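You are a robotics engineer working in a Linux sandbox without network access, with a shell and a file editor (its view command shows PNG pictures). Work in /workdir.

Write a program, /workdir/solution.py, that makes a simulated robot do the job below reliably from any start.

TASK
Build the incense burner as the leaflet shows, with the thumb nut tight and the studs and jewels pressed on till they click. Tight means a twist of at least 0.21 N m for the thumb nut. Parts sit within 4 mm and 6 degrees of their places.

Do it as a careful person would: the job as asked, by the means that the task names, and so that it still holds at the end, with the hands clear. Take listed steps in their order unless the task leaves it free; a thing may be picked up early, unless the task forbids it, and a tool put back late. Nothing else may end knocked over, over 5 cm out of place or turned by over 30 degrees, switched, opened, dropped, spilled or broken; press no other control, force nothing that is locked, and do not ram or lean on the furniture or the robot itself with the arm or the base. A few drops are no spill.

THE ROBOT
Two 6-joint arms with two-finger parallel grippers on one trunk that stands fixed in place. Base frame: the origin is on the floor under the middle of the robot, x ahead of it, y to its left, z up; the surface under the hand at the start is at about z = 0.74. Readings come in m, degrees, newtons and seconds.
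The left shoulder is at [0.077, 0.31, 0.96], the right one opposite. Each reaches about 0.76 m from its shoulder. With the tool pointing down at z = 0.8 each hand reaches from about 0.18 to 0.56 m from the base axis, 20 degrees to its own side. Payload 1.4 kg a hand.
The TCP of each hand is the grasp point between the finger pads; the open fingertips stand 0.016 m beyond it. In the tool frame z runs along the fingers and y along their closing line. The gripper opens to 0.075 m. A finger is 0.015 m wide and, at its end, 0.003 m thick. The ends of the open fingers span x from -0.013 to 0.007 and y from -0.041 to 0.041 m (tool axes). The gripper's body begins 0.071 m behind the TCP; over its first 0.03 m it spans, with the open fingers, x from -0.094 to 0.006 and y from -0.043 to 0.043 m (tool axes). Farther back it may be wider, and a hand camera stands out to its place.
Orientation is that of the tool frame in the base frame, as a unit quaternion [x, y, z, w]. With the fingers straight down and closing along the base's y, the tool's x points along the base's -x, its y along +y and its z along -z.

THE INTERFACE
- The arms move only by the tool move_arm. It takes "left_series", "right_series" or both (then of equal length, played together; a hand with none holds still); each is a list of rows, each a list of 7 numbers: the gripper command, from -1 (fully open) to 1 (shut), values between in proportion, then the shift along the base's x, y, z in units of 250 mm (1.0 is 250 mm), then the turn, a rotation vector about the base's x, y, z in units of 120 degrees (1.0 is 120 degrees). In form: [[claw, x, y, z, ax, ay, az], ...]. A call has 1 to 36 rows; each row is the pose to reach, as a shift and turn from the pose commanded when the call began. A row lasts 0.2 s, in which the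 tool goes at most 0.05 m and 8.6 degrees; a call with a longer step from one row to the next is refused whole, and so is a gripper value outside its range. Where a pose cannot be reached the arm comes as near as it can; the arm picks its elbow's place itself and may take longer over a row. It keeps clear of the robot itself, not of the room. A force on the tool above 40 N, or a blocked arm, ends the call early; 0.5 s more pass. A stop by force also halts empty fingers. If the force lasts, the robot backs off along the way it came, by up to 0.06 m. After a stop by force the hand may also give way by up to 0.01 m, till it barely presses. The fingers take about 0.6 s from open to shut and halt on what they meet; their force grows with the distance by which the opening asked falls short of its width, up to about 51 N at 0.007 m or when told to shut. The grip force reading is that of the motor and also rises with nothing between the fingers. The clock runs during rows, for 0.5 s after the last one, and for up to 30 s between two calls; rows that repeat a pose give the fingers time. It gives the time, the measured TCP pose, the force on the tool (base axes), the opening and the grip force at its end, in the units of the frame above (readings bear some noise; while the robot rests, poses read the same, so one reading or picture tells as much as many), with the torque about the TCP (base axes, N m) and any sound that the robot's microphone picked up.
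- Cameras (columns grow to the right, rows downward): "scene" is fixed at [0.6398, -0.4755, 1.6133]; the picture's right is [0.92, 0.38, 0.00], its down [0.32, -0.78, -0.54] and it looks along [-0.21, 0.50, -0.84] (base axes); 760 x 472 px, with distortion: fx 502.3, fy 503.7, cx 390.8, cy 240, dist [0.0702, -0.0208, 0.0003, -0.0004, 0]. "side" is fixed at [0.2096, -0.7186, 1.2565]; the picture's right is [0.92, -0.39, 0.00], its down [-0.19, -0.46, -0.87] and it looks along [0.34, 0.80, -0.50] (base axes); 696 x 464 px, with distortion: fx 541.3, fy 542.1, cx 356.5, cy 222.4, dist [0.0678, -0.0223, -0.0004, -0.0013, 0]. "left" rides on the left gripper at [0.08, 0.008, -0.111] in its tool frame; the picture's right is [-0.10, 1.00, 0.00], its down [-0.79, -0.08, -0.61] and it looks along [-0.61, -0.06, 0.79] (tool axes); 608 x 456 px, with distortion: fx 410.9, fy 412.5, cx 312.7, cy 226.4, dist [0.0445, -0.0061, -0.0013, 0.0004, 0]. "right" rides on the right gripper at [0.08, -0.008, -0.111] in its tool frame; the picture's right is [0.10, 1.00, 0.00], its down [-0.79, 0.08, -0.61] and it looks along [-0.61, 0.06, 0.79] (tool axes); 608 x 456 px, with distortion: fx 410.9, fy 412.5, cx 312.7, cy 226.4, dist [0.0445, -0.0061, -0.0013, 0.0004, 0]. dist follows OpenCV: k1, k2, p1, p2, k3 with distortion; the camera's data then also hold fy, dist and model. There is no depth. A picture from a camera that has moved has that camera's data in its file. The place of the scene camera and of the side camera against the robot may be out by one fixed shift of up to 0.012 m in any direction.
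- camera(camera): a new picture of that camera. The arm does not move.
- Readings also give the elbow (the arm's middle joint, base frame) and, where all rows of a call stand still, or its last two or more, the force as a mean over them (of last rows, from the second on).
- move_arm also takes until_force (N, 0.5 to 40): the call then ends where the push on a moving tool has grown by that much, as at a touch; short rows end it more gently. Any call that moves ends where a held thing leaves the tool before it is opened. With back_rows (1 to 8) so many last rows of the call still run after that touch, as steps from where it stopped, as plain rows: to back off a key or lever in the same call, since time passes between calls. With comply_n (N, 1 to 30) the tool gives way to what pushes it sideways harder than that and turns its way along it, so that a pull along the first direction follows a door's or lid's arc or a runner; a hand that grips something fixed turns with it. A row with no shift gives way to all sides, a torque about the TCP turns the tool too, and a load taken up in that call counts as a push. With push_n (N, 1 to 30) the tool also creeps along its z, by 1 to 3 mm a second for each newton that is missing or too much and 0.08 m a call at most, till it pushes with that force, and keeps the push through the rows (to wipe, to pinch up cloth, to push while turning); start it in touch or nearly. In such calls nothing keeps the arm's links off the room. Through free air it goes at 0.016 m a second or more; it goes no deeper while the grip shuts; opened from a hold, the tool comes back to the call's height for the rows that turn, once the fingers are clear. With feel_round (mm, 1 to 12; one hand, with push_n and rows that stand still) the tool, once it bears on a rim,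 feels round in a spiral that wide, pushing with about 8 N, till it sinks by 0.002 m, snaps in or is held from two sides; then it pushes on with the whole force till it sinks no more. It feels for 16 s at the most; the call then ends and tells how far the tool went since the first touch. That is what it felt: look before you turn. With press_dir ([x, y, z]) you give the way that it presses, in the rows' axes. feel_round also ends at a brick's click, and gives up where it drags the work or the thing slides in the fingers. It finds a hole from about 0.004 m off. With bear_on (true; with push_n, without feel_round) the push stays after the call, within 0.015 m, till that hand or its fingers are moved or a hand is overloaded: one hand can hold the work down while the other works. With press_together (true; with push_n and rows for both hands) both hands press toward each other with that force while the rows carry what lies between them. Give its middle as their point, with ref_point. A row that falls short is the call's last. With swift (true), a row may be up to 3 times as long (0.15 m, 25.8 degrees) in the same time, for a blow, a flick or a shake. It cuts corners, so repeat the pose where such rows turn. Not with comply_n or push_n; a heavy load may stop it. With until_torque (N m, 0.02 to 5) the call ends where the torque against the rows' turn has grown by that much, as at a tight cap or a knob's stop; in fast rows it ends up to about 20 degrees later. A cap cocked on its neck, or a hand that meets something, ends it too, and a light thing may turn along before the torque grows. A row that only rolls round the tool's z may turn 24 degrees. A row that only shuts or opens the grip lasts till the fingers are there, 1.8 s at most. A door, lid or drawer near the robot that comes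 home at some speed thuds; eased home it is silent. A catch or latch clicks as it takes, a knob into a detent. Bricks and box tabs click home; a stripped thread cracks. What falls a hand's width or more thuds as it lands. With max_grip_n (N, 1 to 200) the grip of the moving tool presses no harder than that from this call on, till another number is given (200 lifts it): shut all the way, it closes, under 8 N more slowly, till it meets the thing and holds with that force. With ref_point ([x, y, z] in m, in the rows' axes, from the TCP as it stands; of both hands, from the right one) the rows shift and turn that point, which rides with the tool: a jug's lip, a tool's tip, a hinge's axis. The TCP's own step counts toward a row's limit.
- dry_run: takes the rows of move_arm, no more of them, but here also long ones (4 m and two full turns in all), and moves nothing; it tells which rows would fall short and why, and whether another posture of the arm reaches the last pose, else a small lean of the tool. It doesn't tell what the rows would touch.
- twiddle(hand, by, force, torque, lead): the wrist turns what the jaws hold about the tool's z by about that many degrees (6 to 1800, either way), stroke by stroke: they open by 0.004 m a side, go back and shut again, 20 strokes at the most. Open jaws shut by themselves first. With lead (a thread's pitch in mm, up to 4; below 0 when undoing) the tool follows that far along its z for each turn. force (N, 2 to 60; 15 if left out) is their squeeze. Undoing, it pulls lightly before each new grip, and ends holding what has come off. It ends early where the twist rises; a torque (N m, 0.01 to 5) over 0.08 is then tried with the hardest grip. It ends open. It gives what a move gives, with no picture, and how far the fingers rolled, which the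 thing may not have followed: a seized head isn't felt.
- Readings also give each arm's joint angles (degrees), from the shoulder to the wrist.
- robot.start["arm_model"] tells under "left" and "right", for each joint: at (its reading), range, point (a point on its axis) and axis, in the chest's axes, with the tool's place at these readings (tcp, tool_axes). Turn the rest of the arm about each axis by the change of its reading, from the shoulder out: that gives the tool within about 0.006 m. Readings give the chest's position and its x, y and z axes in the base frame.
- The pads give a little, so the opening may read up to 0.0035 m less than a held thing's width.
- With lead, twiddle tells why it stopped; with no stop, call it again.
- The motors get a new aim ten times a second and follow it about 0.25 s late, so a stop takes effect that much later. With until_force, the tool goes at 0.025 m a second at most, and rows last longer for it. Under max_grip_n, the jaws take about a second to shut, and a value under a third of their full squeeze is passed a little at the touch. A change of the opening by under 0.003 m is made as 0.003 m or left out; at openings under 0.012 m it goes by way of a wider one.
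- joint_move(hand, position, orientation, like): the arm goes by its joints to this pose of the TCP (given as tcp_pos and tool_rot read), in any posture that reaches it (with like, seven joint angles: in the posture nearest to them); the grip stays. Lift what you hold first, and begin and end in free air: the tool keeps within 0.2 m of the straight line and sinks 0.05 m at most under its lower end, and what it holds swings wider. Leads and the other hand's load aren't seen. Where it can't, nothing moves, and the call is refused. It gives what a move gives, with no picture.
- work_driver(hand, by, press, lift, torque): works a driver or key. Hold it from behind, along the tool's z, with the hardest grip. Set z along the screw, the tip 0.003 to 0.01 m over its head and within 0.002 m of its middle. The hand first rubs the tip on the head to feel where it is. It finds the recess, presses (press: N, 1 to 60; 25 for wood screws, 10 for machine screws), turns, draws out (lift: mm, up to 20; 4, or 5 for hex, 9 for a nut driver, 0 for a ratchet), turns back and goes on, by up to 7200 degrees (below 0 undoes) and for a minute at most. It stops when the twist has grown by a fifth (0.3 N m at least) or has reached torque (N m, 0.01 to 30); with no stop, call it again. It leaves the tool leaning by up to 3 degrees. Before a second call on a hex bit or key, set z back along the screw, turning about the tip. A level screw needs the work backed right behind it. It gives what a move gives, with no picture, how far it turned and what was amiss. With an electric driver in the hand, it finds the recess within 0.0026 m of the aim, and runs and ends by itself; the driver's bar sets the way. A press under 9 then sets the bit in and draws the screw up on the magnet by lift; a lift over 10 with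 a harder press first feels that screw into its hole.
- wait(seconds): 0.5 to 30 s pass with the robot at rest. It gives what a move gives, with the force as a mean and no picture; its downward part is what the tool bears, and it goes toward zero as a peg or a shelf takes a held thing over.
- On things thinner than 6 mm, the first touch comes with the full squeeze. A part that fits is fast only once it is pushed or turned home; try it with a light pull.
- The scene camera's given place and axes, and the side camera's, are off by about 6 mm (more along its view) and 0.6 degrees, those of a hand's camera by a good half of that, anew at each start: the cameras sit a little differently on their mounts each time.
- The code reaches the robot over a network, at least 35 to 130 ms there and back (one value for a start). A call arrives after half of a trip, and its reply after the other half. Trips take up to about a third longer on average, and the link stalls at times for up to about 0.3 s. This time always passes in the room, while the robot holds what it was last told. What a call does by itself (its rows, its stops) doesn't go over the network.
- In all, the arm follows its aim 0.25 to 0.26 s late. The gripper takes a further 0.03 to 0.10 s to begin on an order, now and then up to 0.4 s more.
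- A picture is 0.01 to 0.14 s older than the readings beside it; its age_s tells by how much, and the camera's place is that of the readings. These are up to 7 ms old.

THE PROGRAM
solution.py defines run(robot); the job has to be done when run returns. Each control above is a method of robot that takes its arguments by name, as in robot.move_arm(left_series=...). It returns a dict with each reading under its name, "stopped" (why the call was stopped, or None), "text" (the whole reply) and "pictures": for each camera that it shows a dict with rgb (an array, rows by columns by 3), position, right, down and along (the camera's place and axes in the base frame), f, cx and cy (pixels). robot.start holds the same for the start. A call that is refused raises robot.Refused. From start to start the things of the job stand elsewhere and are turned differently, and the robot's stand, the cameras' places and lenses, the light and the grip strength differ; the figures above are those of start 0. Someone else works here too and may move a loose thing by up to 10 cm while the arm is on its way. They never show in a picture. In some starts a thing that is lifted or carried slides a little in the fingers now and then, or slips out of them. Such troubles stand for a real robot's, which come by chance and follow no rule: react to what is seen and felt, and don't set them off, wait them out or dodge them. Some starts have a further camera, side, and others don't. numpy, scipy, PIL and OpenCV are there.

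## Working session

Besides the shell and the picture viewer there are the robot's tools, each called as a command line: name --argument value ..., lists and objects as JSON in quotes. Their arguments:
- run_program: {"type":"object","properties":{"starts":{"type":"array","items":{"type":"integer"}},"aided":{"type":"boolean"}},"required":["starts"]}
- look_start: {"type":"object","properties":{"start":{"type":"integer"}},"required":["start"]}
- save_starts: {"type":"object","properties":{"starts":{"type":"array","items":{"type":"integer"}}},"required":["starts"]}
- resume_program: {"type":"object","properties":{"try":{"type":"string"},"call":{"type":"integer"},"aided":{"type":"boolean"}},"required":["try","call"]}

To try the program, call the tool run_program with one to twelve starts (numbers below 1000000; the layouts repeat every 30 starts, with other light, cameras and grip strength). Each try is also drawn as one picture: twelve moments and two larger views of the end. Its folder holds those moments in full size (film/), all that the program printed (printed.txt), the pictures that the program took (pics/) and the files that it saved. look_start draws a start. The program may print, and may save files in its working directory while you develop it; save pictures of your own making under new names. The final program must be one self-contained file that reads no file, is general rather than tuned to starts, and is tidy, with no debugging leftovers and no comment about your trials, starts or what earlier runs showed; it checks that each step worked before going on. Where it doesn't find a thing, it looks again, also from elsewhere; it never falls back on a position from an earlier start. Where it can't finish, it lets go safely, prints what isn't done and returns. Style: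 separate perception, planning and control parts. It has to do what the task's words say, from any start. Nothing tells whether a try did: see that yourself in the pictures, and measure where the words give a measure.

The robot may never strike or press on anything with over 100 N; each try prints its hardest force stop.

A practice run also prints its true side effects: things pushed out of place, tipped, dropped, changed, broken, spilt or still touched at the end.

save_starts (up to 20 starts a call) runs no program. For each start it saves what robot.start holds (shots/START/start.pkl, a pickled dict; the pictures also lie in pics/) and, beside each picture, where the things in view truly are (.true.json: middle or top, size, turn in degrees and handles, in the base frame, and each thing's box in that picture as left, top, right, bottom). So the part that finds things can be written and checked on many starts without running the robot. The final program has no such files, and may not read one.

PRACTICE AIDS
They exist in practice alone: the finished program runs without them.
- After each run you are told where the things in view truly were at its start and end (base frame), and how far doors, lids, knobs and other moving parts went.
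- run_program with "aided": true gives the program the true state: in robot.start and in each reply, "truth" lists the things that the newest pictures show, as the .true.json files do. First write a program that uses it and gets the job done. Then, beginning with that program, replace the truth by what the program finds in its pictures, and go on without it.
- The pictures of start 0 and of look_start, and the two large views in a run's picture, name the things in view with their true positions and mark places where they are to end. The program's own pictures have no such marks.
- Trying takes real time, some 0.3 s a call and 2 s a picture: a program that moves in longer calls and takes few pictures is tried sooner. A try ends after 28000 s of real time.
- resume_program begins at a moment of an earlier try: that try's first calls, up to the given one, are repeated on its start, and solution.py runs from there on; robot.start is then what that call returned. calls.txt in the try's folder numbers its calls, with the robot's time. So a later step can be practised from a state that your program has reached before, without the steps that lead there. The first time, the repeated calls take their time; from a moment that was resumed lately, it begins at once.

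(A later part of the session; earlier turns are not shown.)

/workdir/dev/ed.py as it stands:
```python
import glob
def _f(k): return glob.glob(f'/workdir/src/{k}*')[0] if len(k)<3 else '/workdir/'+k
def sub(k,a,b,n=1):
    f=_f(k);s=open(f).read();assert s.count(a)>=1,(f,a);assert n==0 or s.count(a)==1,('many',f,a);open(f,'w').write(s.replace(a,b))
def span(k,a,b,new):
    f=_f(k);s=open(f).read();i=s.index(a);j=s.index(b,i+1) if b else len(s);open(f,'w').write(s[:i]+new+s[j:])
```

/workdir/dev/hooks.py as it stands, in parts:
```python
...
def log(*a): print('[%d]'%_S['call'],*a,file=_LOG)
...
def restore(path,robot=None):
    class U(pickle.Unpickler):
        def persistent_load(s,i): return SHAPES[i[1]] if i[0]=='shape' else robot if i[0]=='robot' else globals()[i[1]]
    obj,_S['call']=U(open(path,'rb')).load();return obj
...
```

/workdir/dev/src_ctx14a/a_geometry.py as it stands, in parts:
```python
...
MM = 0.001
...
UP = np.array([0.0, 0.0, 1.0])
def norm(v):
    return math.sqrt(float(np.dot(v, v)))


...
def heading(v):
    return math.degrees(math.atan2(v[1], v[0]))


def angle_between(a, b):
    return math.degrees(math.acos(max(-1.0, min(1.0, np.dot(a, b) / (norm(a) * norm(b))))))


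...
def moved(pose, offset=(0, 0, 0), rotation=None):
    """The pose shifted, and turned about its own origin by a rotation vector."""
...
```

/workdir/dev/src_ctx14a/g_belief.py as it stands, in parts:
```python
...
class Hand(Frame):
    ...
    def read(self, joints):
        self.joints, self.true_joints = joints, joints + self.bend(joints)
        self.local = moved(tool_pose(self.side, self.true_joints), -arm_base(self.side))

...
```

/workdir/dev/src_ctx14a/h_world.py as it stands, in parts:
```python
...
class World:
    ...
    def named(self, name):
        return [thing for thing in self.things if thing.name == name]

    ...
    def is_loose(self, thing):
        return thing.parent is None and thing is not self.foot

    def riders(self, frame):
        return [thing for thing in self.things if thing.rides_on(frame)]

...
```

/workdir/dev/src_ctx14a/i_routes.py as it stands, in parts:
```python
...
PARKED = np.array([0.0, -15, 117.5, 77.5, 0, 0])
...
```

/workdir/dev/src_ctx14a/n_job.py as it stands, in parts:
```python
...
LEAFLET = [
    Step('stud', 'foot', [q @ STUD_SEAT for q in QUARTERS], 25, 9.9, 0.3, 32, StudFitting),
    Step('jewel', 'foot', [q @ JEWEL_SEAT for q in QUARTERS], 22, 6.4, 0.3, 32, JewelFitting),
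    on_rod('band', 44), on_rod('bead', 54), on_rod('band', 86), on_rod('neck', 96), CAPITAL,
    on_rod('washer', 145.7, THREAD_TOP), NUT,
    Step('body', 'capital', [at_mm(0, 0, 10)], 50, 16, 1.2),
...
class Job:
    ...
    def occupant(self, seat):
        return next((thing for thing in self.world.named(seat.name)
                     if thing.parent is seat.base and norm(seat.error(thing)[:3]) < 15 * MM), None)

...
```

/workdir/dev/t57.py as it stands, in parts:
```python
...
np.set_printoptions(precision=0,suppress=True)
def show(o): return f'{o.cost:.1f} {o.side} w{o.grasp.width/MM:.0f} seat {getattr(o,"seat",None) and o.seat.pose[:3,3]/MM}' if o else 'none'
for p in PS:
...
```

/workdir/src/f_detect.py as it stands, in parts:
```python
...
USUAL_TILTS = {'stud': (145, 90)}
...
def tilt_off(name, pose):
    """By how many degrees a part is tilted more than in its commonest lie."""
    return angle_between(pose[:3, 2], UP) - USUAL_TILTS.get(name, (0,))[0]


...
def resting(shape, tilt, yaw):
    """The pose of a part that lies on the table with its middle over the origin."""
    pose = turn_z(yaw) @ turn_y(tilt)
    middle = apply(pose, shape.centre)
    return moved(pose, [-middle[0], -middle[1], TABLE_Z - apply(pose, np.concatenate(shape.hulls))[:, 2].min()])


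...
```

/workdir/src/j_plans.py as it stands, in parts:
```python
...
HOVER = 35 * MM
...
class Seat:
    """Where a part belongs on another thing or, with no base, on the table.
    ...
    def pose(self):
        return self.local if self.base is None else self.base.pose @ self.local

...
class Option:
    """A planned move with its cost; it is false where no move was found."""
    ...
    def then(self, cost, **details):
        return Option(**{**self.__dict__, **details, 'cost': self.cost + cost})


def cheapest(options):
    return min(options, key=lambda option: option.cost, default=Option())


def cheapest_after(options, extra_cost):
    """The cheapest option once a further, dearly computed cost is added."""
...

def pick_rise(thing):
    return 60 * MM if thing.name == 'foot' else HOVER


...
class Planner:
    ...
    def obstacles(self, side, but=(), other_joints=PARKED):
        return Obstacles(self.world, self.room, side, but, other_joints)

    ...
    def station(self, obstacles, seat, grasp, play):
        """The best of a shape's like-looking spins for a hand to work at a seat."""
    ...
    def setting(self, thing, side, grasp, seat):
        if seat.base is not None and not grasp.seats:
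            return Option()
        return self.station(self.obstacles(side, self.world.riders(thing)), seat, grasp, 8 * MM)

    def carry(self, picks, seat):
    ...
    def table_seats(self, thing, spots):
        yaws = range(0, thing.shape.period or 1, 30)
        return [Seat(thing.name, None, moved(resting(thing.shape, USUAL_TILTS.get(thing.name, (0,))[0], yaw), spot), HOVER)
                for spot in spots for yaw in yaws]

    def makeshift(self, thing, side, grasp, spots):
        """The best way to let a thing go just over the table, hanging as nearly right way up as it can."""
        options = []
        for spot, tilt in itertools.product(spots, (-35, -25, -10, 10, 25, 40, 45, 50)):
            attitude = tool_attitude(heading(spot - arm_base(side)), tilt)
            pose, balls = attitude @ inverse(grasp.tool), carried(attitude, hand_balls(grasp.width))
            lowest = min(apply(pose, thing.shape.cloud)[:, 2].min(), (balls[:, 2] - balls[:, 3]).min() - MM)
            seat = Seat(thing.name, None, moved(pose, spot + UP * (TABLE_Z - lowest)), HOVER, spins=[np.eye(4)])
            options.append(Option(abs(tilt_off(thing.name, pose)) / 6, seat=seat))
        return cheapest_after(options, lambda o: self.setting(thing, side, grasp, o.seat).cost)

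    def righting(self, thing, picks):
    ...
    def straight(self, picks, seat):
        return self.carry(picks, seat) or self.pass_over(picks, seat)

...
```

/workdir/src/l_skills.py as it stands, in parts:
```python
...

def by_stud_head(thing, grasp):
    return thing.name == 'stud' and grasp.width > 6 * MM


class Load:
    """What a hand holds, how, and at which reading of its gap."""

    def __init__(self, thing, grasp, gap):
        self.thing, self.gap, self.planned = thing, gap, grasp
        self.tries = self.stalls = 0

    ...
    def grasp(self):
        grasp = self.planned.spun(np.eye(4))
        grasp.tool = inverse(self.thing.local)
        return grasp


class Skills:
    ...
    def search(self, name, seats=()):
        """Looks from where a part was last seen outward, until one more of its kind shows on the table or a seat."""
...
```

```bash
cd /workdir; for s in 248 257 259 260 263; do echo == $s; grep "##" runs/056_start$s/log.txt | cut -c1-170 | grep -v survey; done
```

```text
== 248
[72] ## LAY 145->90 press  toolx -0.45 h 2.4 finger 2.2 F 12 | 338 77 z748 t87 | 338 77 z748 t87 | 335 75 z747 t92 | 335 75 z747 t92
[100] ## LAY 145->145 press  toolx -0.33 h 0.3 finger 0.6 F 4 | none | none | none | none
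[136] ## LAY 145->90 gentle toolx 0.60 h 2.7 finger 2.4 F 1 | none | none | none | none
[171] ## LAY 90->145 gentle toolx -0.51 h 2.4 finger 3.7 F 3 | none | none | none | none
[190] ## no setting
[190] ## lay stud right [ 460. -380.  757.] lie 148
[220] ## no setting
[220] ## lay stud right [ 380. -340.  758.] lie 143
[267] ## LAY 90->90 gentle toolx 0.30 h 2.8 finger 4.1 F 0 | 334 74 z749 t90 | 333 74 z749 t90 | 336 75 z747 t92 | 336 75 z747 t92
[278] ## SETBACK the right arm was stopped (stopped in row 2 (right hand): the force on the tool passed its limit at 40 N (the readings are from after the stop); the comm
[295] ## SETBACK the right arm was stopped (stopped in row 1 (right hand): the force on the tool passed its limit at 40 N (the readings are from after the stop); the comm
[318] ## no setting
[318] ## lay stud right [ 360. -340.  758.] lie 142
[364] ## LAY 90->90 gentle toolx 0.31 h 3.2 finger 4.1 F 0 | 335 75 z750 t91 | 335 74 z749 t91 | 337 75 z747 t92 | 337 75 z747 t92
[401] ## LAY 145->145 gentle toolx -0.35 h 2.6 finger 3.6 F 0 | none | none | none | none
[421] ## no setting
[421] ## lay stud right [ 460. -380.  756.] lie 143
[450] ## no setting
[450] ## lay stud right [ 380. -340.  758.] lie 152
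[493] ## LAY 90->90 gentle toolx -0.07 h 1.8 finger 2.3 F 0 | 418 -65 z749 t91 | 418 -66 z747 t92 | 418 -66 z747 t92 | 418 -66 z747 t92
[523] ## LAY 145->145 gentle toolx -0.12 h 2.3 finger 3.6 F 1 | none | none | none | none
== 257
[68] ## LAY 145->90 press  toolx -0.61 h 0.5 finger 0.6 F 3 | none | none | none | none
[97] ## LAY 145->145 press  toolx -0.08 h 0.3 finger 2.3 F 4 | none | none | none | none
[112] ## no setting
[112] ## lay stud right [ 424. -240.  758.] lie 145
[152] ## LAY 145->145 gentle toolx 0.09 h 2.6 finger 3.2 F 1 | 415 -244 z752 t144 | 415 -244 z752 t144 | 415 -244 z749 t145 | 415 -244 z749 t145
[181] ## LAY 145->90 press  toolx -0.66 h -0.3 finger -0.6 F 3 | none | none | none | none
[209] ## LAY 145->145 press  toolx 0.12 h 0.2 finger 2.2 F 2 | 416 -244 z749 t140 | 416 -244 z749 t140 | 418 -245 z749 t145 | 418 -245 z749 t145
[244] ## LAY 90->90 gentle toolx 0.24 h 2.6 finger 3.6 F 1 | none | none | none | none
[277] ## LAY 145->145 gentle toolx 0.29 h 1.6 finger 1.6 F -0 | 413 -243 z752 t146 | 413 -243 z752 t146 | 407 -238 z747 t92 | 407 -238 z747 t92
[305] ## LAY 90->90 press  toolx 0.25 h -0.2 finger 0.6 F 2 | none | none | none | none
[309] ## SETBACK the stud is not where it was
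[335] ## LAY 90->90 gentle toolx 0.08 h 1.7 finger 2.1 F 1 | 412 -245 z748 t91 | 412 -245 z749 t91 | 413 -247 z747 t92 | 413 -247 z747 t92
[370] ## LAY 90->145 gentle toolx 0.30 h 2.5 finger 1.0 F 1 | none | none | none | none
[407] ## LAY 90->90 press  toolx 0.34 h 2.0 finger 3.8 F 5 | 416 -246 z747 t90 | 416 -246 z747 t90 | 418 -245 z747 t92 | 418 -245 z747 t92
[436] ## LAY 145->145 press  toolx 0.26 h -0.2 finger -0.1 F 2 | none | none | none | none
[469] ## LAY 145->90 gentle toolx 0.30 h 2.7 finger 3.1 F -2 | none | none | none | none
[498] ## LAY 90->145 gentle toolx -0.65 h 2.0 finger 2.8 F 1 | none | none | none | none
[499] ## SETBACK the stud is not where it was
== 259
[70] ## LAY 145->90 press  toolx -0.52 h 2.1 finger 2.2 F 10 | 401 -403 z747 t87 | 401 -404 z747 t87 | 402 -404 z747 t92 | 402 -404 z747 t92
[105] ## LAY 145->145 press  toolx -0.44 h -0.3 finger 0.3 F 2 | 318 14 z750 t145 | 318 14 z750 t145 | 318 14 z749 t145 | 318 14 z749 t145
[137] ## LAY 90->90 gentle toolx -0.03 h 0.6 finger 2.1 F -1 | 397 -402 z747 t90 | 397 -402 z747 t90 | 398 -402 z747 t92 | 398 -402 z747 t92
[172] ## LAY 90->145 gentle toolx 0.54 h 2.3 finger 2.5 F 1 | 399 -403 z752 t143 | 399 -403 z752 t143 | 399 -402 z749 t145 | 399 -402 z749 t145
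[186] ## no setting
[186] ## lay stud right [ 360. -360.  757.] lie 146
[230] ## LAY 145->145 press  toolx 0.23 h 1.9 finger 2.6 F 6 | 398 -404 z749 t142 | 398 -404 z749 t142 | 398 -404 z749 t145 | 398 -404 z749 t145
[262] ## LAY 145->90 gentle toolx -0.72 h 4.7 finger 3.5 F 3 | 400 -406 z749 t89 | 400 -406 z749 t89 | 397 -409 z747 t92 | 397 -409 z747 t92
[298] ## LAY 90->145 gentle toolx 0.47 h 2.8 finger 2.1 F 1 | 397 -405 z754 t144 | 397 -405 z754 t144 | none | 391 -410 z729 t180
[299] ## SETBACK the stud is not where it was
[314] ## no setting
[314] ## lay stud left [405. 360. 757.] lie 145
[354] ## LAY 145->145 press  toolx 0.25 h 0.3 finger 1.0 F 0 | none | none | none | none
[355] ## SETBACK the stud is not where it was
[370] ## no setting
[370] ## lay stud right [ 323. -160.  757.] lie 145
[393] ## no setting
[393] ## lay stud right [ 402. -400.  757.] lie 145
[419] ## SETBACK the stud is not in the fingers
[433] ## no setting
[433] ## lay stud right [ 365. -360.  757.] lie 145
[457] ## no setting
[457] ## lay stud right [ 406. -400.  756.] lie 145
[496] ## LAY 145->145 gentle toolx 0.02 h 3.4 finger 4.0 F -0 | 403 -402 z753 t146 | 404 -402 z753 t146 | 396 -398 z747 t92 | 396 -398 z747 t92
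== 260
[73] ## LAY 145->90 press  toolx -0.46 h 2.4 finger 3.0 F 10 | 320 -531 z747 t87 | 320 -530 z747 t87 | 320 -530 z747 t92 | 320 -530 z747 t92
[76] ## SETBACK the stud lies another way round
[95] ## no setting
[95] ## lay stud right [ 440. -420.  756.] lie 142
[125] ## no setting
[125] ## lay stud right [ 440. -420.  757.] lie 148
[154] ## no setting
[154] ## lay stud right [ 440. -420.  757.] lie 152
[198] ## LAY 145->145 press  toolx -0.46 h 0.5 finger 0.2 F 2 | none | none | none | none
[234] ## LAY 145->90 gentle toolx -0.61 h 3.6 finger 2.8 F 2 | 384 110 z749 t88 | 384 110 z749 t88 | 383 111 z747 t92 | 383 111 z747 t92
[270] ## LAY 145->145 gentle toolx -0.37 h 1.6 finger 2.2 F -0 | none | none | none | none
[304] ## LAY 145->90 press  toolx 0.21 h 0.8 finger -1.1 F 3 | none | none | none | none
[341] ## LAY 90->145 press  toolx -0.71 h -0.2 finger 0.8 F 2 | 385 125 z750 t148 | 384 125 z750 t148 | 385 125 z749 t145 | 385 125 z749 t145
[363] ## no setting
[363] ## lay stud left [420.  80. 757.] lie 149
[409] ## LAY 90->145 gentle toolx -0.70 h 2.8 finger 2.9 F 1 | none | none | none | none
[443] ## LAY 145->90 press  toolx 0.21 h 1.4 finger 1.6 F 3 | none | none | none | none
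[465] ## no setting
[465] ## lay stud left [440. 220. 757.] lie 141
[498] ## no setting
[498] ## lay stud left [460. 240. 758.] lie 138
[548] ## LAY 145->145 gentle toolx -0.44 h 2.4 finger 3.0 F 0 | 431 205 z752 t146 | 432 205 z752 t146 | 439 206 z747 t92 | 439 206 z747 t92
[549] ## SETBACK the stud is not where it was
== 263
[74] ## LAY 145->90 press  toolx 0.40 h 2.9 finger 1.2 F 4 | none | none | none | none
[105] ## LAY 90->145 press  toolx -0.70 h 3.0 finger 2.3 F 4 | none | none | none | none
[140] ## LAY 145->90 gentle toolx -0.47 h 1.6 finger 2.0 F -0 | 356 117 z748 t87 | 356 117 z748 t87 | 356 119 z747 t92 | 356 119 z747 t92
[176] ## LAY 90->145 gentle toolx 0.39 h 2.2 finger 1.4 F -0 | 357 117 z750 t144 | 357 117 z750 t144 | 357 117 z749 t145 | 357 117 z749 t145
[212] ## LAY 145->90 press  toolx -0.60 h 0.3 finger 0.7 F 1 | none | none | none | none
[251] ## LAY 90->145 press  toolx 0.47 h 1.7 finger 1.2 F 5 | none | none | none | none
[289] ## LAY 145->90 gentle toolx 0.20 h 2.4 finger 2.1 F 1 | none | none | none | none
[318] ## LAY 145->145 gentle toolx 0.31 h 2.4 finger 3.5 F 0 | 355 120 z751 t142 | 356 119 z751 t142 | 358 118 z749 t145 | 358 118 z749 t145
[332] ## no setting
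[332] ## lay stud left [344. 180. 758.] lie 145
[370] ## LAY 145->145 press  toolx 0.02 h -0.7 finger 0.5 F 3 | 419 -338 z749 t145 | 419 -338 z749 t145 | 419 -338 z749 t145 | 419 -338 z749 t145
[399] ## LAY 145->90 gentle toolx -0.52 h 2.1 finger 1.7 F 0 | 376 159 z748 t88 | 376 159 z748 t88 | 377 158 z747 t92 | 377 158 z747 t92
[435] ## LAY 145->145 gentle toolx -0.17 h 2.2 finger 3.7 F 0 | 416 -339 z752 t145 | 415 -339 z752 t145 | 415 -339 z749 t145 | 415 -339 z749 t145
[456] ## no setting
[456] ## lay stud right [ 440. -440.  756.] lie 143
[503] ## LAY 90->145 press  toolx 0.38 h 2.1 finger 0.4 F 4 | 377 158 z750 t144 | 378 158 z750 t144 | 379 156 z749 t145 | 379 156 z749 t145
[538] ## LAY 145->90 gentle toolx 0.13 h 2.3 finger 1.8 F -1 | 401 -439 z750 t91 | 402 -439 z750 t91 | 397 -437 z747 t92 | 397 -436 z747 t92
[566] ## LAY 90->145 gentle toolx -0.66 h 2.7 finger 3.6 F 0 | 399 -439 z751 t148 | 399 -439 z751 t148 | 398 -438 z749 t145 | 398 -438 z749 t145
```

```bash
cd /workdir; cat > dev/t60.py <<'E'
import glob,re
for f in sorted(glob.glob('runs/0[45]*/log.txt')):
    if f[5:8] in('055','056'): continue
    L=[l.strip() for l in open(f) if '##' in l]
    for i,l in enumerate(L):
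        m=re.search(r'move stud .*?\[ *(\S+) +(\S+) +(74[5-7])\.\]',l)
        if m:
            nxt=[]
            for k in L[i+1:i+7]:
                if 'move ' in k: break
                nxt.append(re.sub(r'\[.*?\]','',k).replace('##','').strip()[:38])
            print(f[5:17],l.split('##')[1][11:75],'|',' ; '.join(nxt))
E
python dev/t60.py | cut -c1-230
```

```text
040_start201 right cost 10.0 tilt 65 [369. -89. 746.] to [319. -18. 760.] | SETBACK the stud is not where it was
040_start213 right cost 14.5 tilt 85 [ 553. -180.  746.] to [319. 147. 760.] | SETBACK the stud is not where it was
040_start218 right cost 15.1 tilt 0 [217.  21. 746.] to [359. 220. 750.] | SETBACK the stud is not where it was
040_start218 left cost 10.6 tilt 0 [ 355. -169.  746.] to [359. 500. 750.] | lay stud left  lie 145
040_start221 left cost 11.4 tilt 70 [503.  93. 746.] to [ 459. -120.  750.] | SETBACK the stud is not where it was
043_start202 right cost 12.2 tilt 75 [ 452. -307.  746.] to [318. -20. 760.] | pass cost 3.0 ; fit stud left cost 0.4 tilt 14 ; DONE stud  clicked cpu 76
043_start227 left cost 8.5 tilt 55 [341. 279. 746.] to [324. -91. 760.] | SETBACK the stud is not where it was
043_start228 right cost 11.3 tilt 0 [672. -19. 746.] to [321.   5. 760.] | SETBACK the stud lies another way roun
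043_start228 right cost 4.4 tilt 30 [ 689. -262.  746.] to [320.   5. 760.] | SETBACK the stud is not where it was
043_start229 right cost 10.4 tilt 60 [ 338. -301.  746.] to [425.   2. 760.] | SETBACK the stud is not where it was
043_start229 right cost 15.8 tilt 85 [ 453. -110.  746.] to [307.   8. 760.] | SETBACK the stud lies another way roun
043_start231 right cost 11.1 tilt 55 [ 431. -247.  746.] to [320. 111. 760.] | SETBACK the stud is not where it was
046_start245 right cost 14.7 tilt 0 [ 367. -392.  746.] to [459. -40. 750.] | pass cost 6.7 ; lay stud left  lie 145
046_start246 right cost 11.6 tilt 65 [ 499. -180.  746.] to [323.   3. 760.] | SETBACK the stud is not where it was
046_start248 right cost 13.8 tilt 0 [218.  29. 746.] to [359. 480. 750.] | SETBACK the stud is not where it was
046_start248 right cost 12.1 tilt 0 [ 357. -159.  746.] to [321. 160. 760.] | lay stud right  lie 136
046_start251 right cost 11.1 tilt 60 [349. -71. 746.] to [311.  75. 760.] | SETBACK the stud cannot be taken as pl
046_start251 right cost 15.1 tilt 70 [349. -71. 746.] to [311.  74. 760.] | pass cost 4.4 ; fit stud left cost 1.0 tilt 19 ; DONE stud  clicked cpu 129
046_start253 right cost 7.9 tilt 0 [ 514. -145.  746.] to [323.  51. 760.] | SETBACK the stud is not where it was
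046_start255 right cost 9.2 tilt 0 [ 525. -182.  746.] to [379. 160. 750.] | SETBACK the stud is not where it was
051_start257 left cost 9.1 tilt 55 [342. 281. 746.] to [ 322. -205.  760.] | SETBACK the stud is not where it was
051_start258 right cost 11.2 tilt 0 [673. -11. 746.] to [330. 130. 760.] | SETBACK the stud lies another way roun
051_start258 right cost 6.9 tilt 0 [ 569. -422.  746.] to [330. 130. 760.] | lay stud right  lie 133 ; SETBACK the stud is not where it was ; search stud
051_start258 left cost 11.5 tilt 0 [644. -10. 746.] to [419. 200. 750.] | lay stud left  lie 145
051_start258 right cost 16.5 tilt 30 [ 479. -566.  746.] to [329.  15. 760.] | SETBACK the stud lies another way roun ; search room for stud ; SETBACK no hand gets at the stud ; search stud ; search room for stud ; SETBACK no hand
051_start260 right cost 8.7 tilt 55 [ 332. -311.  746.] to [459. 220. 750.] | SETBACK the stud is not where it was
051_start262 right cost 9.8 tilt 55 [ 410. -391.  746.] to [321. -21. 760.] | SETBACK the stud is not where it was
051_start265 right cost 17.8 tilt 90 [ 651. -192.  746.] to [321. 121. 760.] | SETBACK the stud is not where it was
051_start266 right cost 12.4 tilt 75 [ 430. -346.  746.] to [310.  89. 760.] | SETBACK the stud lies another way roun
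051_start268 right cost 8.9 tilt 55 [302. -23. 746.] to [ 319. -100.  750.] | SETBACK the stud is not where it was
051_start268 right cost 10.4 tilt 0 [511. -42. 746.] to [379. 480. 750.] | SETBACK the stud is not where it was
054_start272 left cost 5.6 tilt 0 [658.  47. 746.] to [399. 240. 750.] | lay stud left  lie 145
054_start274 left cost 14.3 tilt 75 [418. -97. 746.] to [329.  28. 760.] | SETBACK the stud is not in the fingers
054_start274 right cost 11.1 tilt 0 [418. -97. 746.] to [ 339. -100.  750.] | SETBACK the right arm was stopped (sto
054_start274 left cost 15.4 tilt 65 [415. -93. 746.] to [331.  26. 760.] | SETBACK the stud is not in the fingers
054_start274 right cost 15.3 tilt 0 [416. -94. 746.] to [ 359. -160.  750.] | SETBACK the stud cannot be taken as pl
054_start274 left cost 15.4 tilt 75 [422. -95. 746.] to [330.  26. 760.] | SETBACK the stud is not in the fingers
054_start274 right cost 19.9 tilt 0 [422. -95. 746.] to [339. -40. 750.] | SETBACK the stud cannot be taken as pl ; search stud
054_start274 left cost 21.1 tilt 75 [422. -96. 746.] to [329.  26. 760.] | SETBACK the stud is not in the fingers
054_start274 right cost 28.1 tilt 0 [422. -96. 746.] to [ 359. -160.  750.] | SETBACK the stud cannot be taken as pl ; search room for stud
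054_start274 left cost 20.8 tilt 75 [423. -95. 746.] to [327. 140. 760.] | SETBACK the stud is not in the fingers ; search stud
054_start274 left cost 30.3 tilt 0 [423. -95. 746.] to [ 399. -340.  750.] | SETBACK the stud is not in the fingers ; search room for stud
054_start274 left cost 29.3 tilt 85 [423. -95. 746.] to [331. 140. 760.] | pass cost 6.9 ; fit stud right cost 3.2 tilt 28 ; DONE stud  clicked cpu 168
054_start278 left cost 10.0 tilt 0 [ 352. -163.  746.] to [319. 520. 750.] | lay stud left  lie 145 ; SETBACK the stud is not where it was ; search stud ; SETBACK no further stud is to be seen ; search stud ; SETBACK no further st
054_start278 left cost 9.9 tilt 20 [ 401. -265.  746.] to [318.  46. 760.] | SETBACK the stud is not where it was ; search stud ; SETBACK no further stud is to be seen ; search stud ; SETBACK no further stud is to be seen ; search
054_start308 left cost 10.9 tilt 0 [ 356. -159.  746.] to [319. 520. 750.] | SETBACK the stud is not where it was ; search stud ; SETBACK the left arm was stopped (stop ; search stud
054_start308 right cost 12.4 tilt 60 [ 365. -162.  746.] to [316. 160. 759.] | pass cost 4.8 ; fit stud left cost 1.5 tilt 30 ; SETBACK the foot is not where it was ; SETBACK the foot is not to be seen ; SETBACK the foot is not to
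```

```bash
cd /workdir; mkdir -p /tmp/mock/r; cat > dev/t61.py <<'E'
import glob,sys,os,time
PS=[sorted(glob.glob(os.path.abspath(a)))[0] for a in sys.argv[1:]];os.chdir('/tmp/mock/r')
for f in sorted(glob.glob('/workdir/src/*.py'))+['/workdir/dev/hooks.py']: exec(compile(open(f).read(),f,'exec'))
np.set_printoptions(precision=0,suppress=True)
def show(o): return f'{o.cost:.1f} {o.side} w{o.grasp.width/MM:.0f}' if o else 'none'
for p in PS:
    job=restore(p)[0];w=job.world;P=job.planner;P.unrest=0;print(p[14:])
    seats=[s for s in LEAFLET[0].seats(w) if job.occupant(s) is None]
    for t in w.named('stud'):
        if not w.is_loose(t): continue
        picks=job.picks(t);st=cheapest(P.straight(picks,s) for s in seats)
        print(' ',t.middle/MM,'tilt',round(angle_between(t.pose[:3,2],UP)),'dir',round(heading(t.pose[:3,2])),'pick',show(cheapest(picks)),'| straight',show(st))
        if st.cost>12:
            near=sorted((o for o in w.things if o is not t),key=lambda o:norm((o.middle-t.middle)[:2])-o.shape.size)[:3]
            ob=P.obstacles
            for o in near+[None]:
                P.obstacles=lambda side,but=(),other_joints=PARKED: ob(side,list(but)+([o] if o else list(w.things)),other_joints)
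                picks=job.picks(t);P.obstacles=ob
                print('     without',o and o.name,o and o.middle/MM,show(cheapest(P.straight(picks,s) for s in seats)),'pin',show(cheapest(q for q in picks if q.grasp.width<.006)))
E
python dev/t61.py 'runs/054_start278/cp/0221*' 'runs/054_start278/cp/0321*' 'runs/054_start272/cp/0331*' 'runs/046_start248/cp/0201*' 'runs/051_start258/cp/0178*'
```

```text
054_start278/cp/0221_stud_t371.1.pkl
  [ 353. -163.  746.] tilt 90 dir -95 pick 7.6 left w14 | straight none
     without body [ 421. -161.  790.] none pin none
     without strip [337. -71. 746.] none pin none
     without lid [ 436. -269.  767.] none pin none
     without None None 8.9 right w4 pin 4.3 right w4
  [212.  24. 749.] tilt 145 dir -3 pick 3.2 left w14 | straight none
     without jewel [215.  61. 746.] none pin none
     without foot [378. 103. 822.] none pin none
     without jewel [254.  82. 746.] none pin none
     without None None none pin 15.2 right w4
054_start278/cp/0321_stud_t534.0.pkl
  [ 352. -163.  746.] tilt 90 dir -95 pick 5.1 right w14 | straight none
     without body [ 420. -160.  790.] none pin none
     without strip [337. -70. 746.] none pin none
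     without lid [ 435. -269.  767.] none pin none
     without None None 8.7 right w4 pin 4.3 right w4
054_start272/cp/0331_stud_t531.2.pkl
  [658.  47. 746.] tilt 90 dir 0 pick 3.9 left w14 | straight none
     without jewel [606.  44. 746.] none pin none
     without band [601. 136. 745.] none pin none
     without nut [603. 199. 747.] none pin none
     without None None none pin none
046_start248/cp/0201_stud_t306.1.pkl
  [ 357. -159.  746.] tilt 90 dir -98 pick 6.5 left w14 | straight none
     without body [ 426. -159.  790.] none pin none
     without strip [343. -69. 746.] none pin none
     without lid [ 440. -268.  767.] none pin none
     without None None 9.1 right w4 pin 4.4 right w4
  [218.  29. 746.] tilt 90 dir -49 pick 1.5 left w14 | straight none
     without jewel [221.  64. 746.] none pin none
     without foot [380. 102. 822.] none pin none
     without jewel [260.  85. 746.] none pin none
     without None None none pin none
051_start258/cp/0178_stud_t269.8.pkl
  [ 569. -422.  746.] tilt 90 dir 114 pick 2.9 right w14 | straight none
     without liner [ 660. -409.  758.] none pin none
     without body [ 568. -268.  790.] none pin none
     without strip [ 450. -227.  746.] none pin none
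     without None None none pin none
  [ 688. -251.  749.] tilt 145 dir -44 pick none | straight none
     without body [ 568. -268.  790.] 5.9 right w4 pin 0.9 right w4
     without liner [ 660. -409.  758.] none pin none
     without strip [ 450. -227.  746.] none pin none
     without None None 6.7 right w4 pin 0.9 right w4
```

```bash
cd /workdir; ls runs/054_start274 | head -20; ls runs/054_start274/pics | wc -l; ls shots | head -50 | tr '\n' ' '; grep "##" runs/054_start274/log.txt | grep -n -A1 "746" | cut -c1-150 | head -40
```

```text
calls.txt
cp
film
film.png
fits.pkl
log.txt
moves.pkl
ov
pics
printed.txt
shots.pkl
solution.py
866
0 1 10 11 12 13 14 15 16 17 18 19 2 20 21 22 23 24 25 26 27 28 29 3 4 5 6 7 8 9 27:[286] ## move stud left cost 14.3 tilt 75 [418. -97. 746.] to [329.  28. 760.]
28-[298] ## SETBACK the stud is not in the fingers
29:[299] ## move stud right cost 11.1 tilt 0 [418. -97. 746.] to [ 339. -100.  750.]
30-[314] ## SETBACK the right arm was stopped (stopped in row 1 (right hand): the force on the tool passed its limit at 40 N (the readings are from af
31:[317] ## move stud left cost 15.4 tilt 65 [415. -93. 746.] to [331.  26. 760.]
32-[329] ## SETBACK the stud is not in the fingers
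33:[330] ## move stud right cost 15.3 tilt 0 [416. -94. 746.] to [ 359. -160.  750.]
34-[336] ## SETBACK the stud cannot be taken as planned
35:[336] ## move stud left cost 15.4 tilt 75 [422. -95. 746.] to [330.  26. 760.]
36-[348] ## SETBACK the stud is not in the fingers
37:[349] ## move stud right cost 19.9 tilt 0 [422. -95. 746.] to [339. -40. 750.]
38-[355] ## SETBACK the stud cannot be taken as planned
--
40:[357] ## move stud left cost 21.1 tilt 75 [422. -96. 746.] to [329.  26. 760.]
41-[368] ## SETBACK the stud is not in the fingers
42:[369] ## move stud right cost 28.1 tilt 0 [422. -96. 746.] to [ 359. -160.  750.]
43-[376] ## SETBACK the stud cannot be taken as planned
--
47:[400] ## move stud left cost 20.8 tilt 75 [423. -95. 746.] to [327. 140. 760.]
48-[410] ## SETBACK the stud is not in the fingers
--
50:[415] ## move stud left cost 30.3 tilt 0 [423. -95. 746.] to [ 399. -340.  750.]
51-[429] ## SETBACK the stud is not in the fingers
--
55:[453] ## move stud left cost 29.3 tilt 85 [423. -95. 746.] to [331. 140. 760.]
56-[469] ## pass cost 6.9 [ 375.  120. 1007.]
--
59:[516] ## move jewel left cost 0.4 tilt 20 [360. 324. 746.] to [389.  50. 771.]
60-[528] ## fit jewel left cost 0.6 tilt 17 [-11.  29. 129.  -1. -27. -41.]
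--
62:[544] ## move jewel left cost 0.5 tilt 20 [367. 243. 746.] to [389.  50. 771.]
63-[554] ## fit jewel left cost 0.7 tilt 17 [-47.  63.  58.  72.  25.  -3.]
--
65:[572] ## move jewel left cost -0.5 tilt 40 [657. 122. 746.] to [ 340. -120.  740.]
66-[584] ## lay jewel left [ 337. -115.  759.] lie 0
67:[596] ## move jewel left cost 1.1 tilt 30 [ 341. -121.  746.] to [420.  83. 771.]
68-[606] ## fit jewel left cost 0.7 tilt 27 [-22.  62.  58.  69. -18.   1.]
--
76:[663] ## move jewel left cost 0.5 tilt 45 [666.  32. 746.] to [360. -80. 740.]
77-[675] ## lay jewel left [357. -74. 759.] lie 0
```

```bash
cd /workdir; sed -n '/^\[286\]/,/^\[330\]/p' runs/054_start274/log.txt | cut -c1-170 | head -70; ls runs/054_start274/ov | awk -F_ '$1>=286 && $1<=330' | tr '\n' ' '; cat dev/v.py
```

```text
[286]     fit right capital n26 sup 0.92 surprise 1.4 [-5.9  3.6  0.6  0.4  0.4  0.6]
[286]     fit right body n31 sup 0.60 surprise 0.3 [-0.2  0.1  0.1 -0.  -0.  -0.1]
[286]     fit right body n32 sup 0.69 surprise 1.3 [-0.2  2.7 -1.3 -0.   0.1  5.2]
[286]     fit right liner n48 sup 0.72 surprise 2.2 [ 1.4  0.2  0.6 -0.   0.   0.2]
[286]     fit right lid n43 sup 0.57 surprise 0.9 [-0.2 -0.1  0.2 -0.1 -0.  -0.1]
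[286]     fit right lid n41 sup 0.62 surprise 0.5 [ 0.7 -0.8  0.  -0.1  0.   1.1]
[286]     fit right strip n125 sup 0.52 surprise 4.0 [ 1.5  0.1  0.7  0.1 -0.1 -0.5]
[286]     fit right strip n125 sup 0.65 surprise 1.3 [ 1.9 -4.3 -0.   0.  -0.3 -0.7]
[286]     fit right neck None
[286]     fit right neck None
[286] ## move stud left cost 14.3 tilt 75 [418. -97. 746.] to [329.  28. 760.]
[288]      gap l 18.4 -> 17.9 0.1
[291]     fit left foot None
[291]     fit left foot None
[291]     fit left stud n163 sup 0.79 surprise 0.8 [-0.1  1.6 -2.1  0.1 -0.1 -0.3]
[291]     fit left stud n163 sup 0.79 surprise 0.2 [ 0.  -0.1 -0.3  0.  -0.  -0.1]
[292]       nudge l [-6.6  2.5 27.9] -> [-0.4 -0.1 -0.2  0.2  0.1 -0. ] F [-1.4, 1.6, 0.4]
[293]     fit left foot None
[293]     fit left foot None
[293]     fit left stud n162 sup 0.75 surprise 3.3 [ 2.4  1.5  0.1 -0.   0.   0.2]
[294]       nudge l [-2.8 -1.5 -0.3] -> [ 0.6 -1.2 -0.4 -0.2 -0.3 -0.1] F [0.1, -1.1, -0.2]
[295]       nudge l [-1.4  0.4  9.2] -> [-0.3  0.7  5.8  0.3 -0.1 -0.2] F [-5.5, 7.6, 3.7]
[296]       nudge l [-0.3  0.7  5.8] -> [-0.4  0.4  6.3  0.2 -0.2 -0.2] F [-0.7, -3.2, 3.2]
[297]       nudge l [-0.4  0.4  6.3] -> [-0.4  0.4  5.8  0.1 -0.  -0.3] F [-3.8, 3.2, 4.4]
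[298]       nudge l [-0.4  0.4  5.8] -> [-0.4  0.1  5.5  0.9 -0.  -0. ] F [-4.3, 2.1, 7.3]
[298] ## SETBACK the stud is not in the fingers
[299] ## move stud right cost 11.1 tilt 0 [418. -97. 746.] to [ 339. -100.  750.]
[302]     fit left foot None
[302]     fit left foot None
[302]     fit left stud n163 sup 0.77 surprise 0.7 [-2.8  1.1 -1.1 -0.   0.  -0.6]
[302]     fit left stud n163 sup 0.78 surprise 0.1 [ 0.1 -0.1 -0.2 -0.   0.   0. ]
[304]      gap r 27.8 -> 27.4 0.0
[306]     fit right foot n151 sup 0.64 surprise 0.9 [-0.4 -0.1  0.4  0.1  0.1  0.4]
[306]     fit right foot n153 sup 0.65 surprise 0.6 [-0.5 -0.5  0.5  0.1  0.2  0.6]
[306]     fit right stud n168 sup 0.70 surprise 2.0 [-2.5  4.1  0.4 -0.1  0.1 -1.1]
[306]     fit right stud n168 sup 0.71 surprise 1.1 [-2.4  4.2  0.3 -0.1  0.1 -1.9]
[306]     fit right stud n168 sup 0.70 surprise 0.6 [-0.2 -0.2  0.2 -0.1  0.1 -0.2]
[307]       nudge r [-2.   2.2 24. ] -> [-1.  -0.4 -0.2  0.  -0.2  0.5] F [-1.1, -0.3, 0.8]
[308]     fit right foot n80 sup 0.72 surprise 2.2 [ 1.7 -0.8  0.6  0.2 -0.   0. ]
[308]     fit right stud n172 sup 0.70 surprise 2.1 [ 0.1 -1.2  0.5 -0.1  0.1 -0.2]
[308]     fit right stud n171 sup 0.70 surprise 0.9 [ 0.  -1.2  0.5 -0.1  0.1 -1.1]
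[309]       nudge r [-4.2  2.7  8.7] -> [-2.9 -0.2  3.9 -0.1  0.6  0. ] F [-5.2, -2.3, 7.3]
[310]       nudge r [-2.9 -0.2  3.9] -> [-2.8 -0.4  3.6 -0.   0.5 -0.1] F [-6.8, -3.9, 11.3]
[311]       nudge r [-2.8 -0.4  3.6] -> [-2.6 -0.4  3.  -0.   0.6 -0. ] F [-8.4, -5.4, 16.3]
[312]       nudge r [-2.6 -0.4  3. ] -> [-2.5 -0.4  2.8 -0.2  0.5  0.2] F [-12.6, -6.7, 19.6]
[313]       nudge r [-2.5 -0.4  2.8] -> [-2.2 -0.3  2.6 -0.2  0.6  0.2] F [-13.9, -7.2, 24.1]
[314]    TEXT move_arm stopped in row 1 (right hand): the force on the tool passed its limit at 40 N (the readings are from after the stop); the commanded pose is now the
[314] ## SETBACK the right arm was stopped (stopped in row 1 (right hand): the force on the tool passed its limit at 40 N (the readings are from after the stop); the comm
[316]      gap r 27.8 -> 28.2 0.0
[317] ## move stud left cost 15.4 tilt 65 [415. -93. 746.] to [331.  26. 760.]
[319]      gap l 18.4 -> 17.9 0.1
[322]     fit left foot None
[322]     fit left foot None
[322]     fit left stud n160 sup 0.74 surprise 3.4 [ 6.3 -0.4  1.7 -0.1  0.1  1.5]
[322]     fit left stud n160 sup 0.76 surprise 1.1 [ 0.1 -0.1 -0.7 -0.   0.   0.6]
[323]       nudge l [-6.   0.   1.7] -> [-1.8 -1.  -0.2 -0.  -0.2 -0.6] F [-1.7, 3.4, 1.6]
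[324]       nudge l [-6.9  3.  23.9] -> [ 0.9  0.8  1.   0.3 -0.1  0.2] F [-0.6, 0.4, 0.0]
[325]     fit left foot None
[325]     fit left foot None
[325]     fit left stud n158 sup 0.73 surprise 2.4 [ 1.9  1.1 -0.7 -0.   0.   0.8]
[326]       nudge l [-3.2  1.5 11.4] -> [-0.5 -0.6  6.1  0.4 -0.  -0.2] F [-3.2, 3.7, 3.5]
[327]       nudge l [-0.5 -0.6  6.1] -> [-0.5 -0.9  6.4  0.  -0.4 -0.2] F [-2.4, -0.5, 4.0]
[328]       nudge l [-0.5 -0.9  6.4] -> [-0.5 -0.8  6.1  0.  -0.4 -0.2] F [-2.3, -0.9, 4.7]
[329]       nudge l [-0.5 -0.8  6.1] -> [-0.6 -0.3  5.6  0.6  0.1 -0.1] F [-2.8, -0.4, 5.1]
[329] ## SETBACK the stud is not in the fingers
[330] ## move stud right cost 15.3 tilt 0 [416. -94. 746.] to [ 359. -160.  750.]
0286_body.jpg 0286_capital.jpg 0286_lid.jpg 0286_liner.jpg 0286_strip.jpg 0291_stud.jpg 0293_stud.jpg 0302_stud.jpg 0306_foot.jpg 0306_stud.jpg 0308_foot.jpg 0308_stud.jpg 0322_stud.jpg 0325_stud.jpg # usage: v.py cols run:item,item ...   item = CALL (raw picture, rotated upright) | CALL_name (overlay) 
import sys,glob,os,cv2,numpy as np
def raw(run,n):
    d=f'/workdir/runs/{run}';f=glob.glob(f'{d}/raw/{n:04d}_*.jpg')
    if not f:
        calls=[int(l.split()[0]) for l in open(d+'/calls.txt') if 'camera' in l]
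        fs=[f for f in sorted(glob.glob(d+'/pics/*.png'),key=lambda f:int(os.path.basename(f).split('_')[0])) if not os.path.basename(f).startswith('000')];f=[fs[calls.index(n)-len(calls)]]
    im=cv2.imread(f[0]);im=(255*(im/255.)**.75).astype(np.uint8)
    if 'left' in f[0] or 'right' in f[0]: im=im[::-1,::-1].copy()
    s=float(os.environ.get('H',320))/im.shape[0];im=cv2.resize(im,None,fx=s,fy=s,interpolation=cv2.INTER_AREA)
    cv2.putText(im,f'{run} {n}',(3,14),0,.5,(0,255,255),1);return im
ims=[]
for a in sys.argv[2:]:
    run,items=a.split(':');run=os.path.basename(glob.glob(f'/workdir/runs/{run.replace("s","_start")}')[0])
    for it in items.split(','):
        if '_' in it:
            n,name=it.split('_');ims+=[cv2.imread(f) for f in sorted(glob.glob(f'/workdir/runs/{run}/ov/{int(n):04d}_{name}*.jpg'))[:1]]
        else:
            try: ims.append(raw(run,int(it)))
            except Exception as e: print('no',it)
cols=int(sys.argv[1]);h=max(i.shape[0] for i in ims)
rows=[np.hstack([cv2.copyMakeBorder(i,0,h-i.shape[0],0,0,0) for i in ims[k:k+cols]]) for k in range(0,len(ims),cols)];w=max(r.shape[1] for r in rows)
cv2.imwrite('/workdir/dev/v.png',np.vstack([cv2.copyMakeBorder(r,0,0,0,w-r.shape[1],0) for r in rows]))
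```

```bash
cd /workdir; H=340 python dev/v.py 3 054s274:291,293,302,306,308,325
```

```text
(no output)
```

View /workdir/dev/v.png

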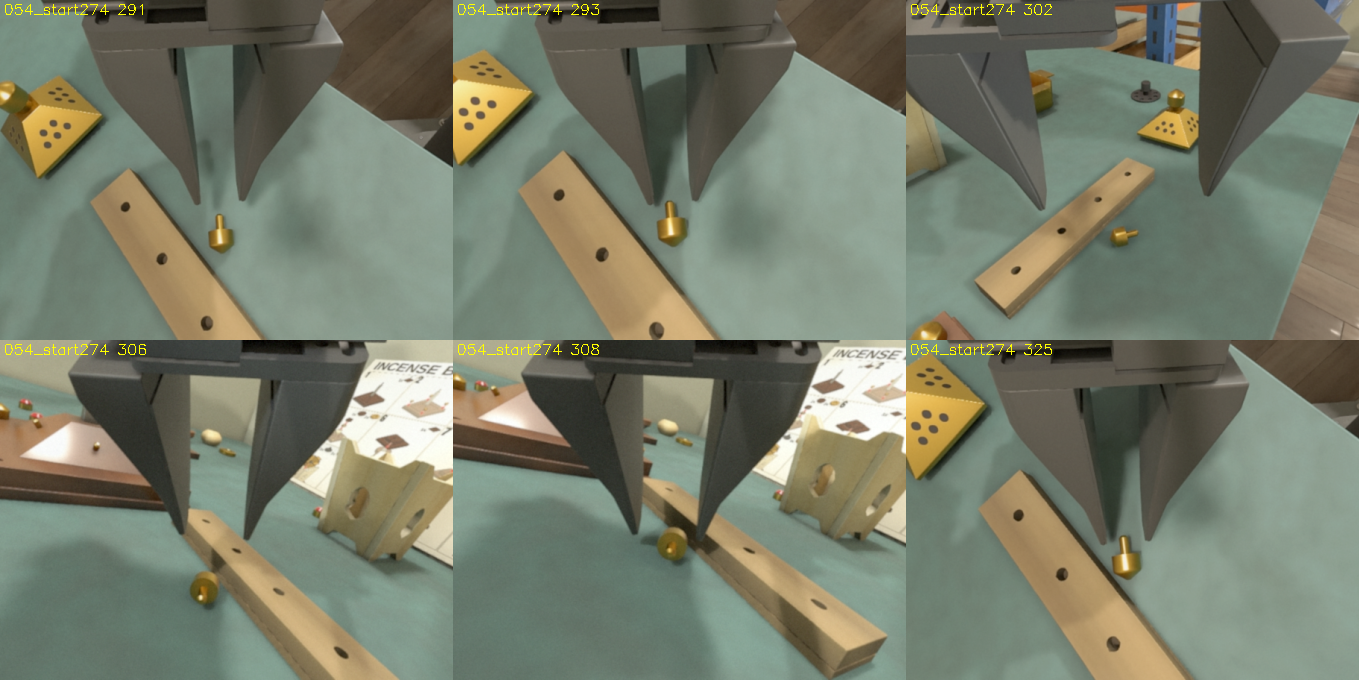

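```bash
cd /workdir; cp -r src dev/src_ctx15a; cat > /tmp/e1.py <<'E'
from ed import *
sub('l','''def by_stud_head(thing, grasp):
    return thing.name == 'stud' and grasp.width > 6 * MM


''','')
sub('j','''def pick_rise(thing):''','''def by_stud_head(thing, grasp):
    return thing.name == 'stud' and grasp.width > 6 * MM


def lie_cost(thing, grasp, pose):
    """What it costs to let a part go in a pose; a stud that is let go by its head stays put only on its side."""
    return abs(angle_between(pose[:3, 2], UP) - 90 if by_stud_head(thing, grasp) else tilt_off(thing.name, pose)) / 6


def pick_rise(thing):''')
sub('j','''        return self.station(self.obstacles(side, self.world.riders(thing)), seat, grasp, 8 * MM)
''','''        station = self.station(self.obstacles(side, self.world.riders(thing)), seat, grasp, 8 * MM)
        return station.then(lie_cost(thing, grasp, seat.pose) if seat.base is None else 0.0)
''')
sub('j','''        yaws = range(0, thing.shape.period or 1, 30)
        return [Seat(thing.name, None, moved(resting(thing.shape, USUAL_TILTS.get(thing.name, (0,))[0], yaw), spot), HOVER)
                for spot in spots for yaw in yaws]
''','''        return [Seat(thing.name, None, moved(resting(thing.shape, tilt, yaw), spot), HOVER)
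                for tilt in USUAL_TILTS.get(thing.name, (0,)) for spot in spots
                for yaw in (range(-90, 91, 45) if tilt == 90 else range(0, thing.shape.period or 1, 30))]
''')
sub('j','''            options.append(Option(abs(tilt_off(thing.name, pose)) / 6, seat=seat))
        return cheapest_after(options, lambda o: self.setting(thing, side, grasp, o.seat).cost)
''','''            options.append(Option(lie_cost(thing, grasp, pose), seat=seat))
        return cheapest_after(options, lambda o: self.setting(thing, side, grasp, o.seat).cost - o.cost)
''')
E
PYTHONPATH=dev python /tmp/e1.py
sed -i 's|seat {getattr(o,"seat",None) and o.seat.pose\[:3,3\]/MM}|seat {getattr(o,"seat",None) and (o.seat.pose[:3,3]/MM,round(angle_between(o.seat.pose[:3,2],UP)),round(heading(o.seat.pose[:3,2])))}|' dev/t57.py
(python dev/t57.py 'runs/054_start278/cp/0221*' 'runs/054_start278/cp/0321*' 'runs/054_start272/cp/0331*' > /tmp/a1 2>&1 &  python dev/t57.py 'runs/046_start248/cp/0201*' 'runs/051_start258/cp/0178*' 'runs/055_start338/cp/0323*' > /tmp/a2 2>&1; wait); cat /tmp/a1 /tmp/a2 | sed 's/array//g'
```

```text
054_start278/cp/0221_stud_t371.1.pkl 0.0
  [ 353. -163.  746.] tilt 90 dir -95 pick 7.6 left w14 seat None | straight none| relay 18.3 left w14 seat (([280., -79., 746.]), 90, -90) | right 8.4 left w14 seat None 14
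  [212.  24. 749.] tilt 145 dir -3 pick 3.2 left w14 seat None | straight none| relay 13.5 left w14 seat (([339., 381., 746.]), 90, -45) | right 4.3 left w14 seat None 20
054_start278/cp/0321_stud_t534.0.pkl 0.0
  [ 352. -163.  746.] tilt 90 dir -95 pick 5.1 right w14 seat None | straight none| relay 16.3 right w14 seat (([280., -79., 746.]), 90, -90) | right 6.1 right w14 seat None 25
054_start272/cp/0331_stud_t531.2.pkl 0.1
  [658.  47. 746.] tilt 90 dir 0 pick 4.0 left w14 seat None | straight none| relay 15.0 left w14 seat (([260., -39., 746.]), 90, -90) | right 4.0 left w14 seat None 25
046_start248/cp/0201_stud_t306.1.pkl 0.0
  [ 357. -159.  746.] tilt 90 dir -98 pick 6.5 left w14 seat None | straight none| relay 17.2 left w14 seat (([280., -19., 746.]), 90, -90) | right 7.3 left w14 seat None 16
  [218.  29. 746.] tilt 90 dir -49 pick 1.5 left w14 seat None | straight none| relay 13.6 right w14 seat (([260.,  39., 746.]), 90, 90) | right 3.1 left w14 seat None 29
051_start258/cp/0178_stud_t269.8.pkl 1.0
  [ 569. -422.  746.] tilt 90 dir 114 pick 3.6 right w14 seat None | straight none| relay 15.3 right w14 seat (([ 340., -201.,  746.]), 90, 90) | right 4.5 right w14 seat None 10
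  [ 688. -251.  749.] tilt 145 dir -44 pick none | straight none| relay none | right none 1
055_start338/cp/0323_stud_t541.0.pkl 1.0
  [ 358. -159.  746.] tilt 90 dir -94 pick 6.0 right w14 seat None | straight none| relay 19.0 right w14 seat (([280., -19., 746.]), 90, -90) | right 7.3 right w14 seat None 23
```

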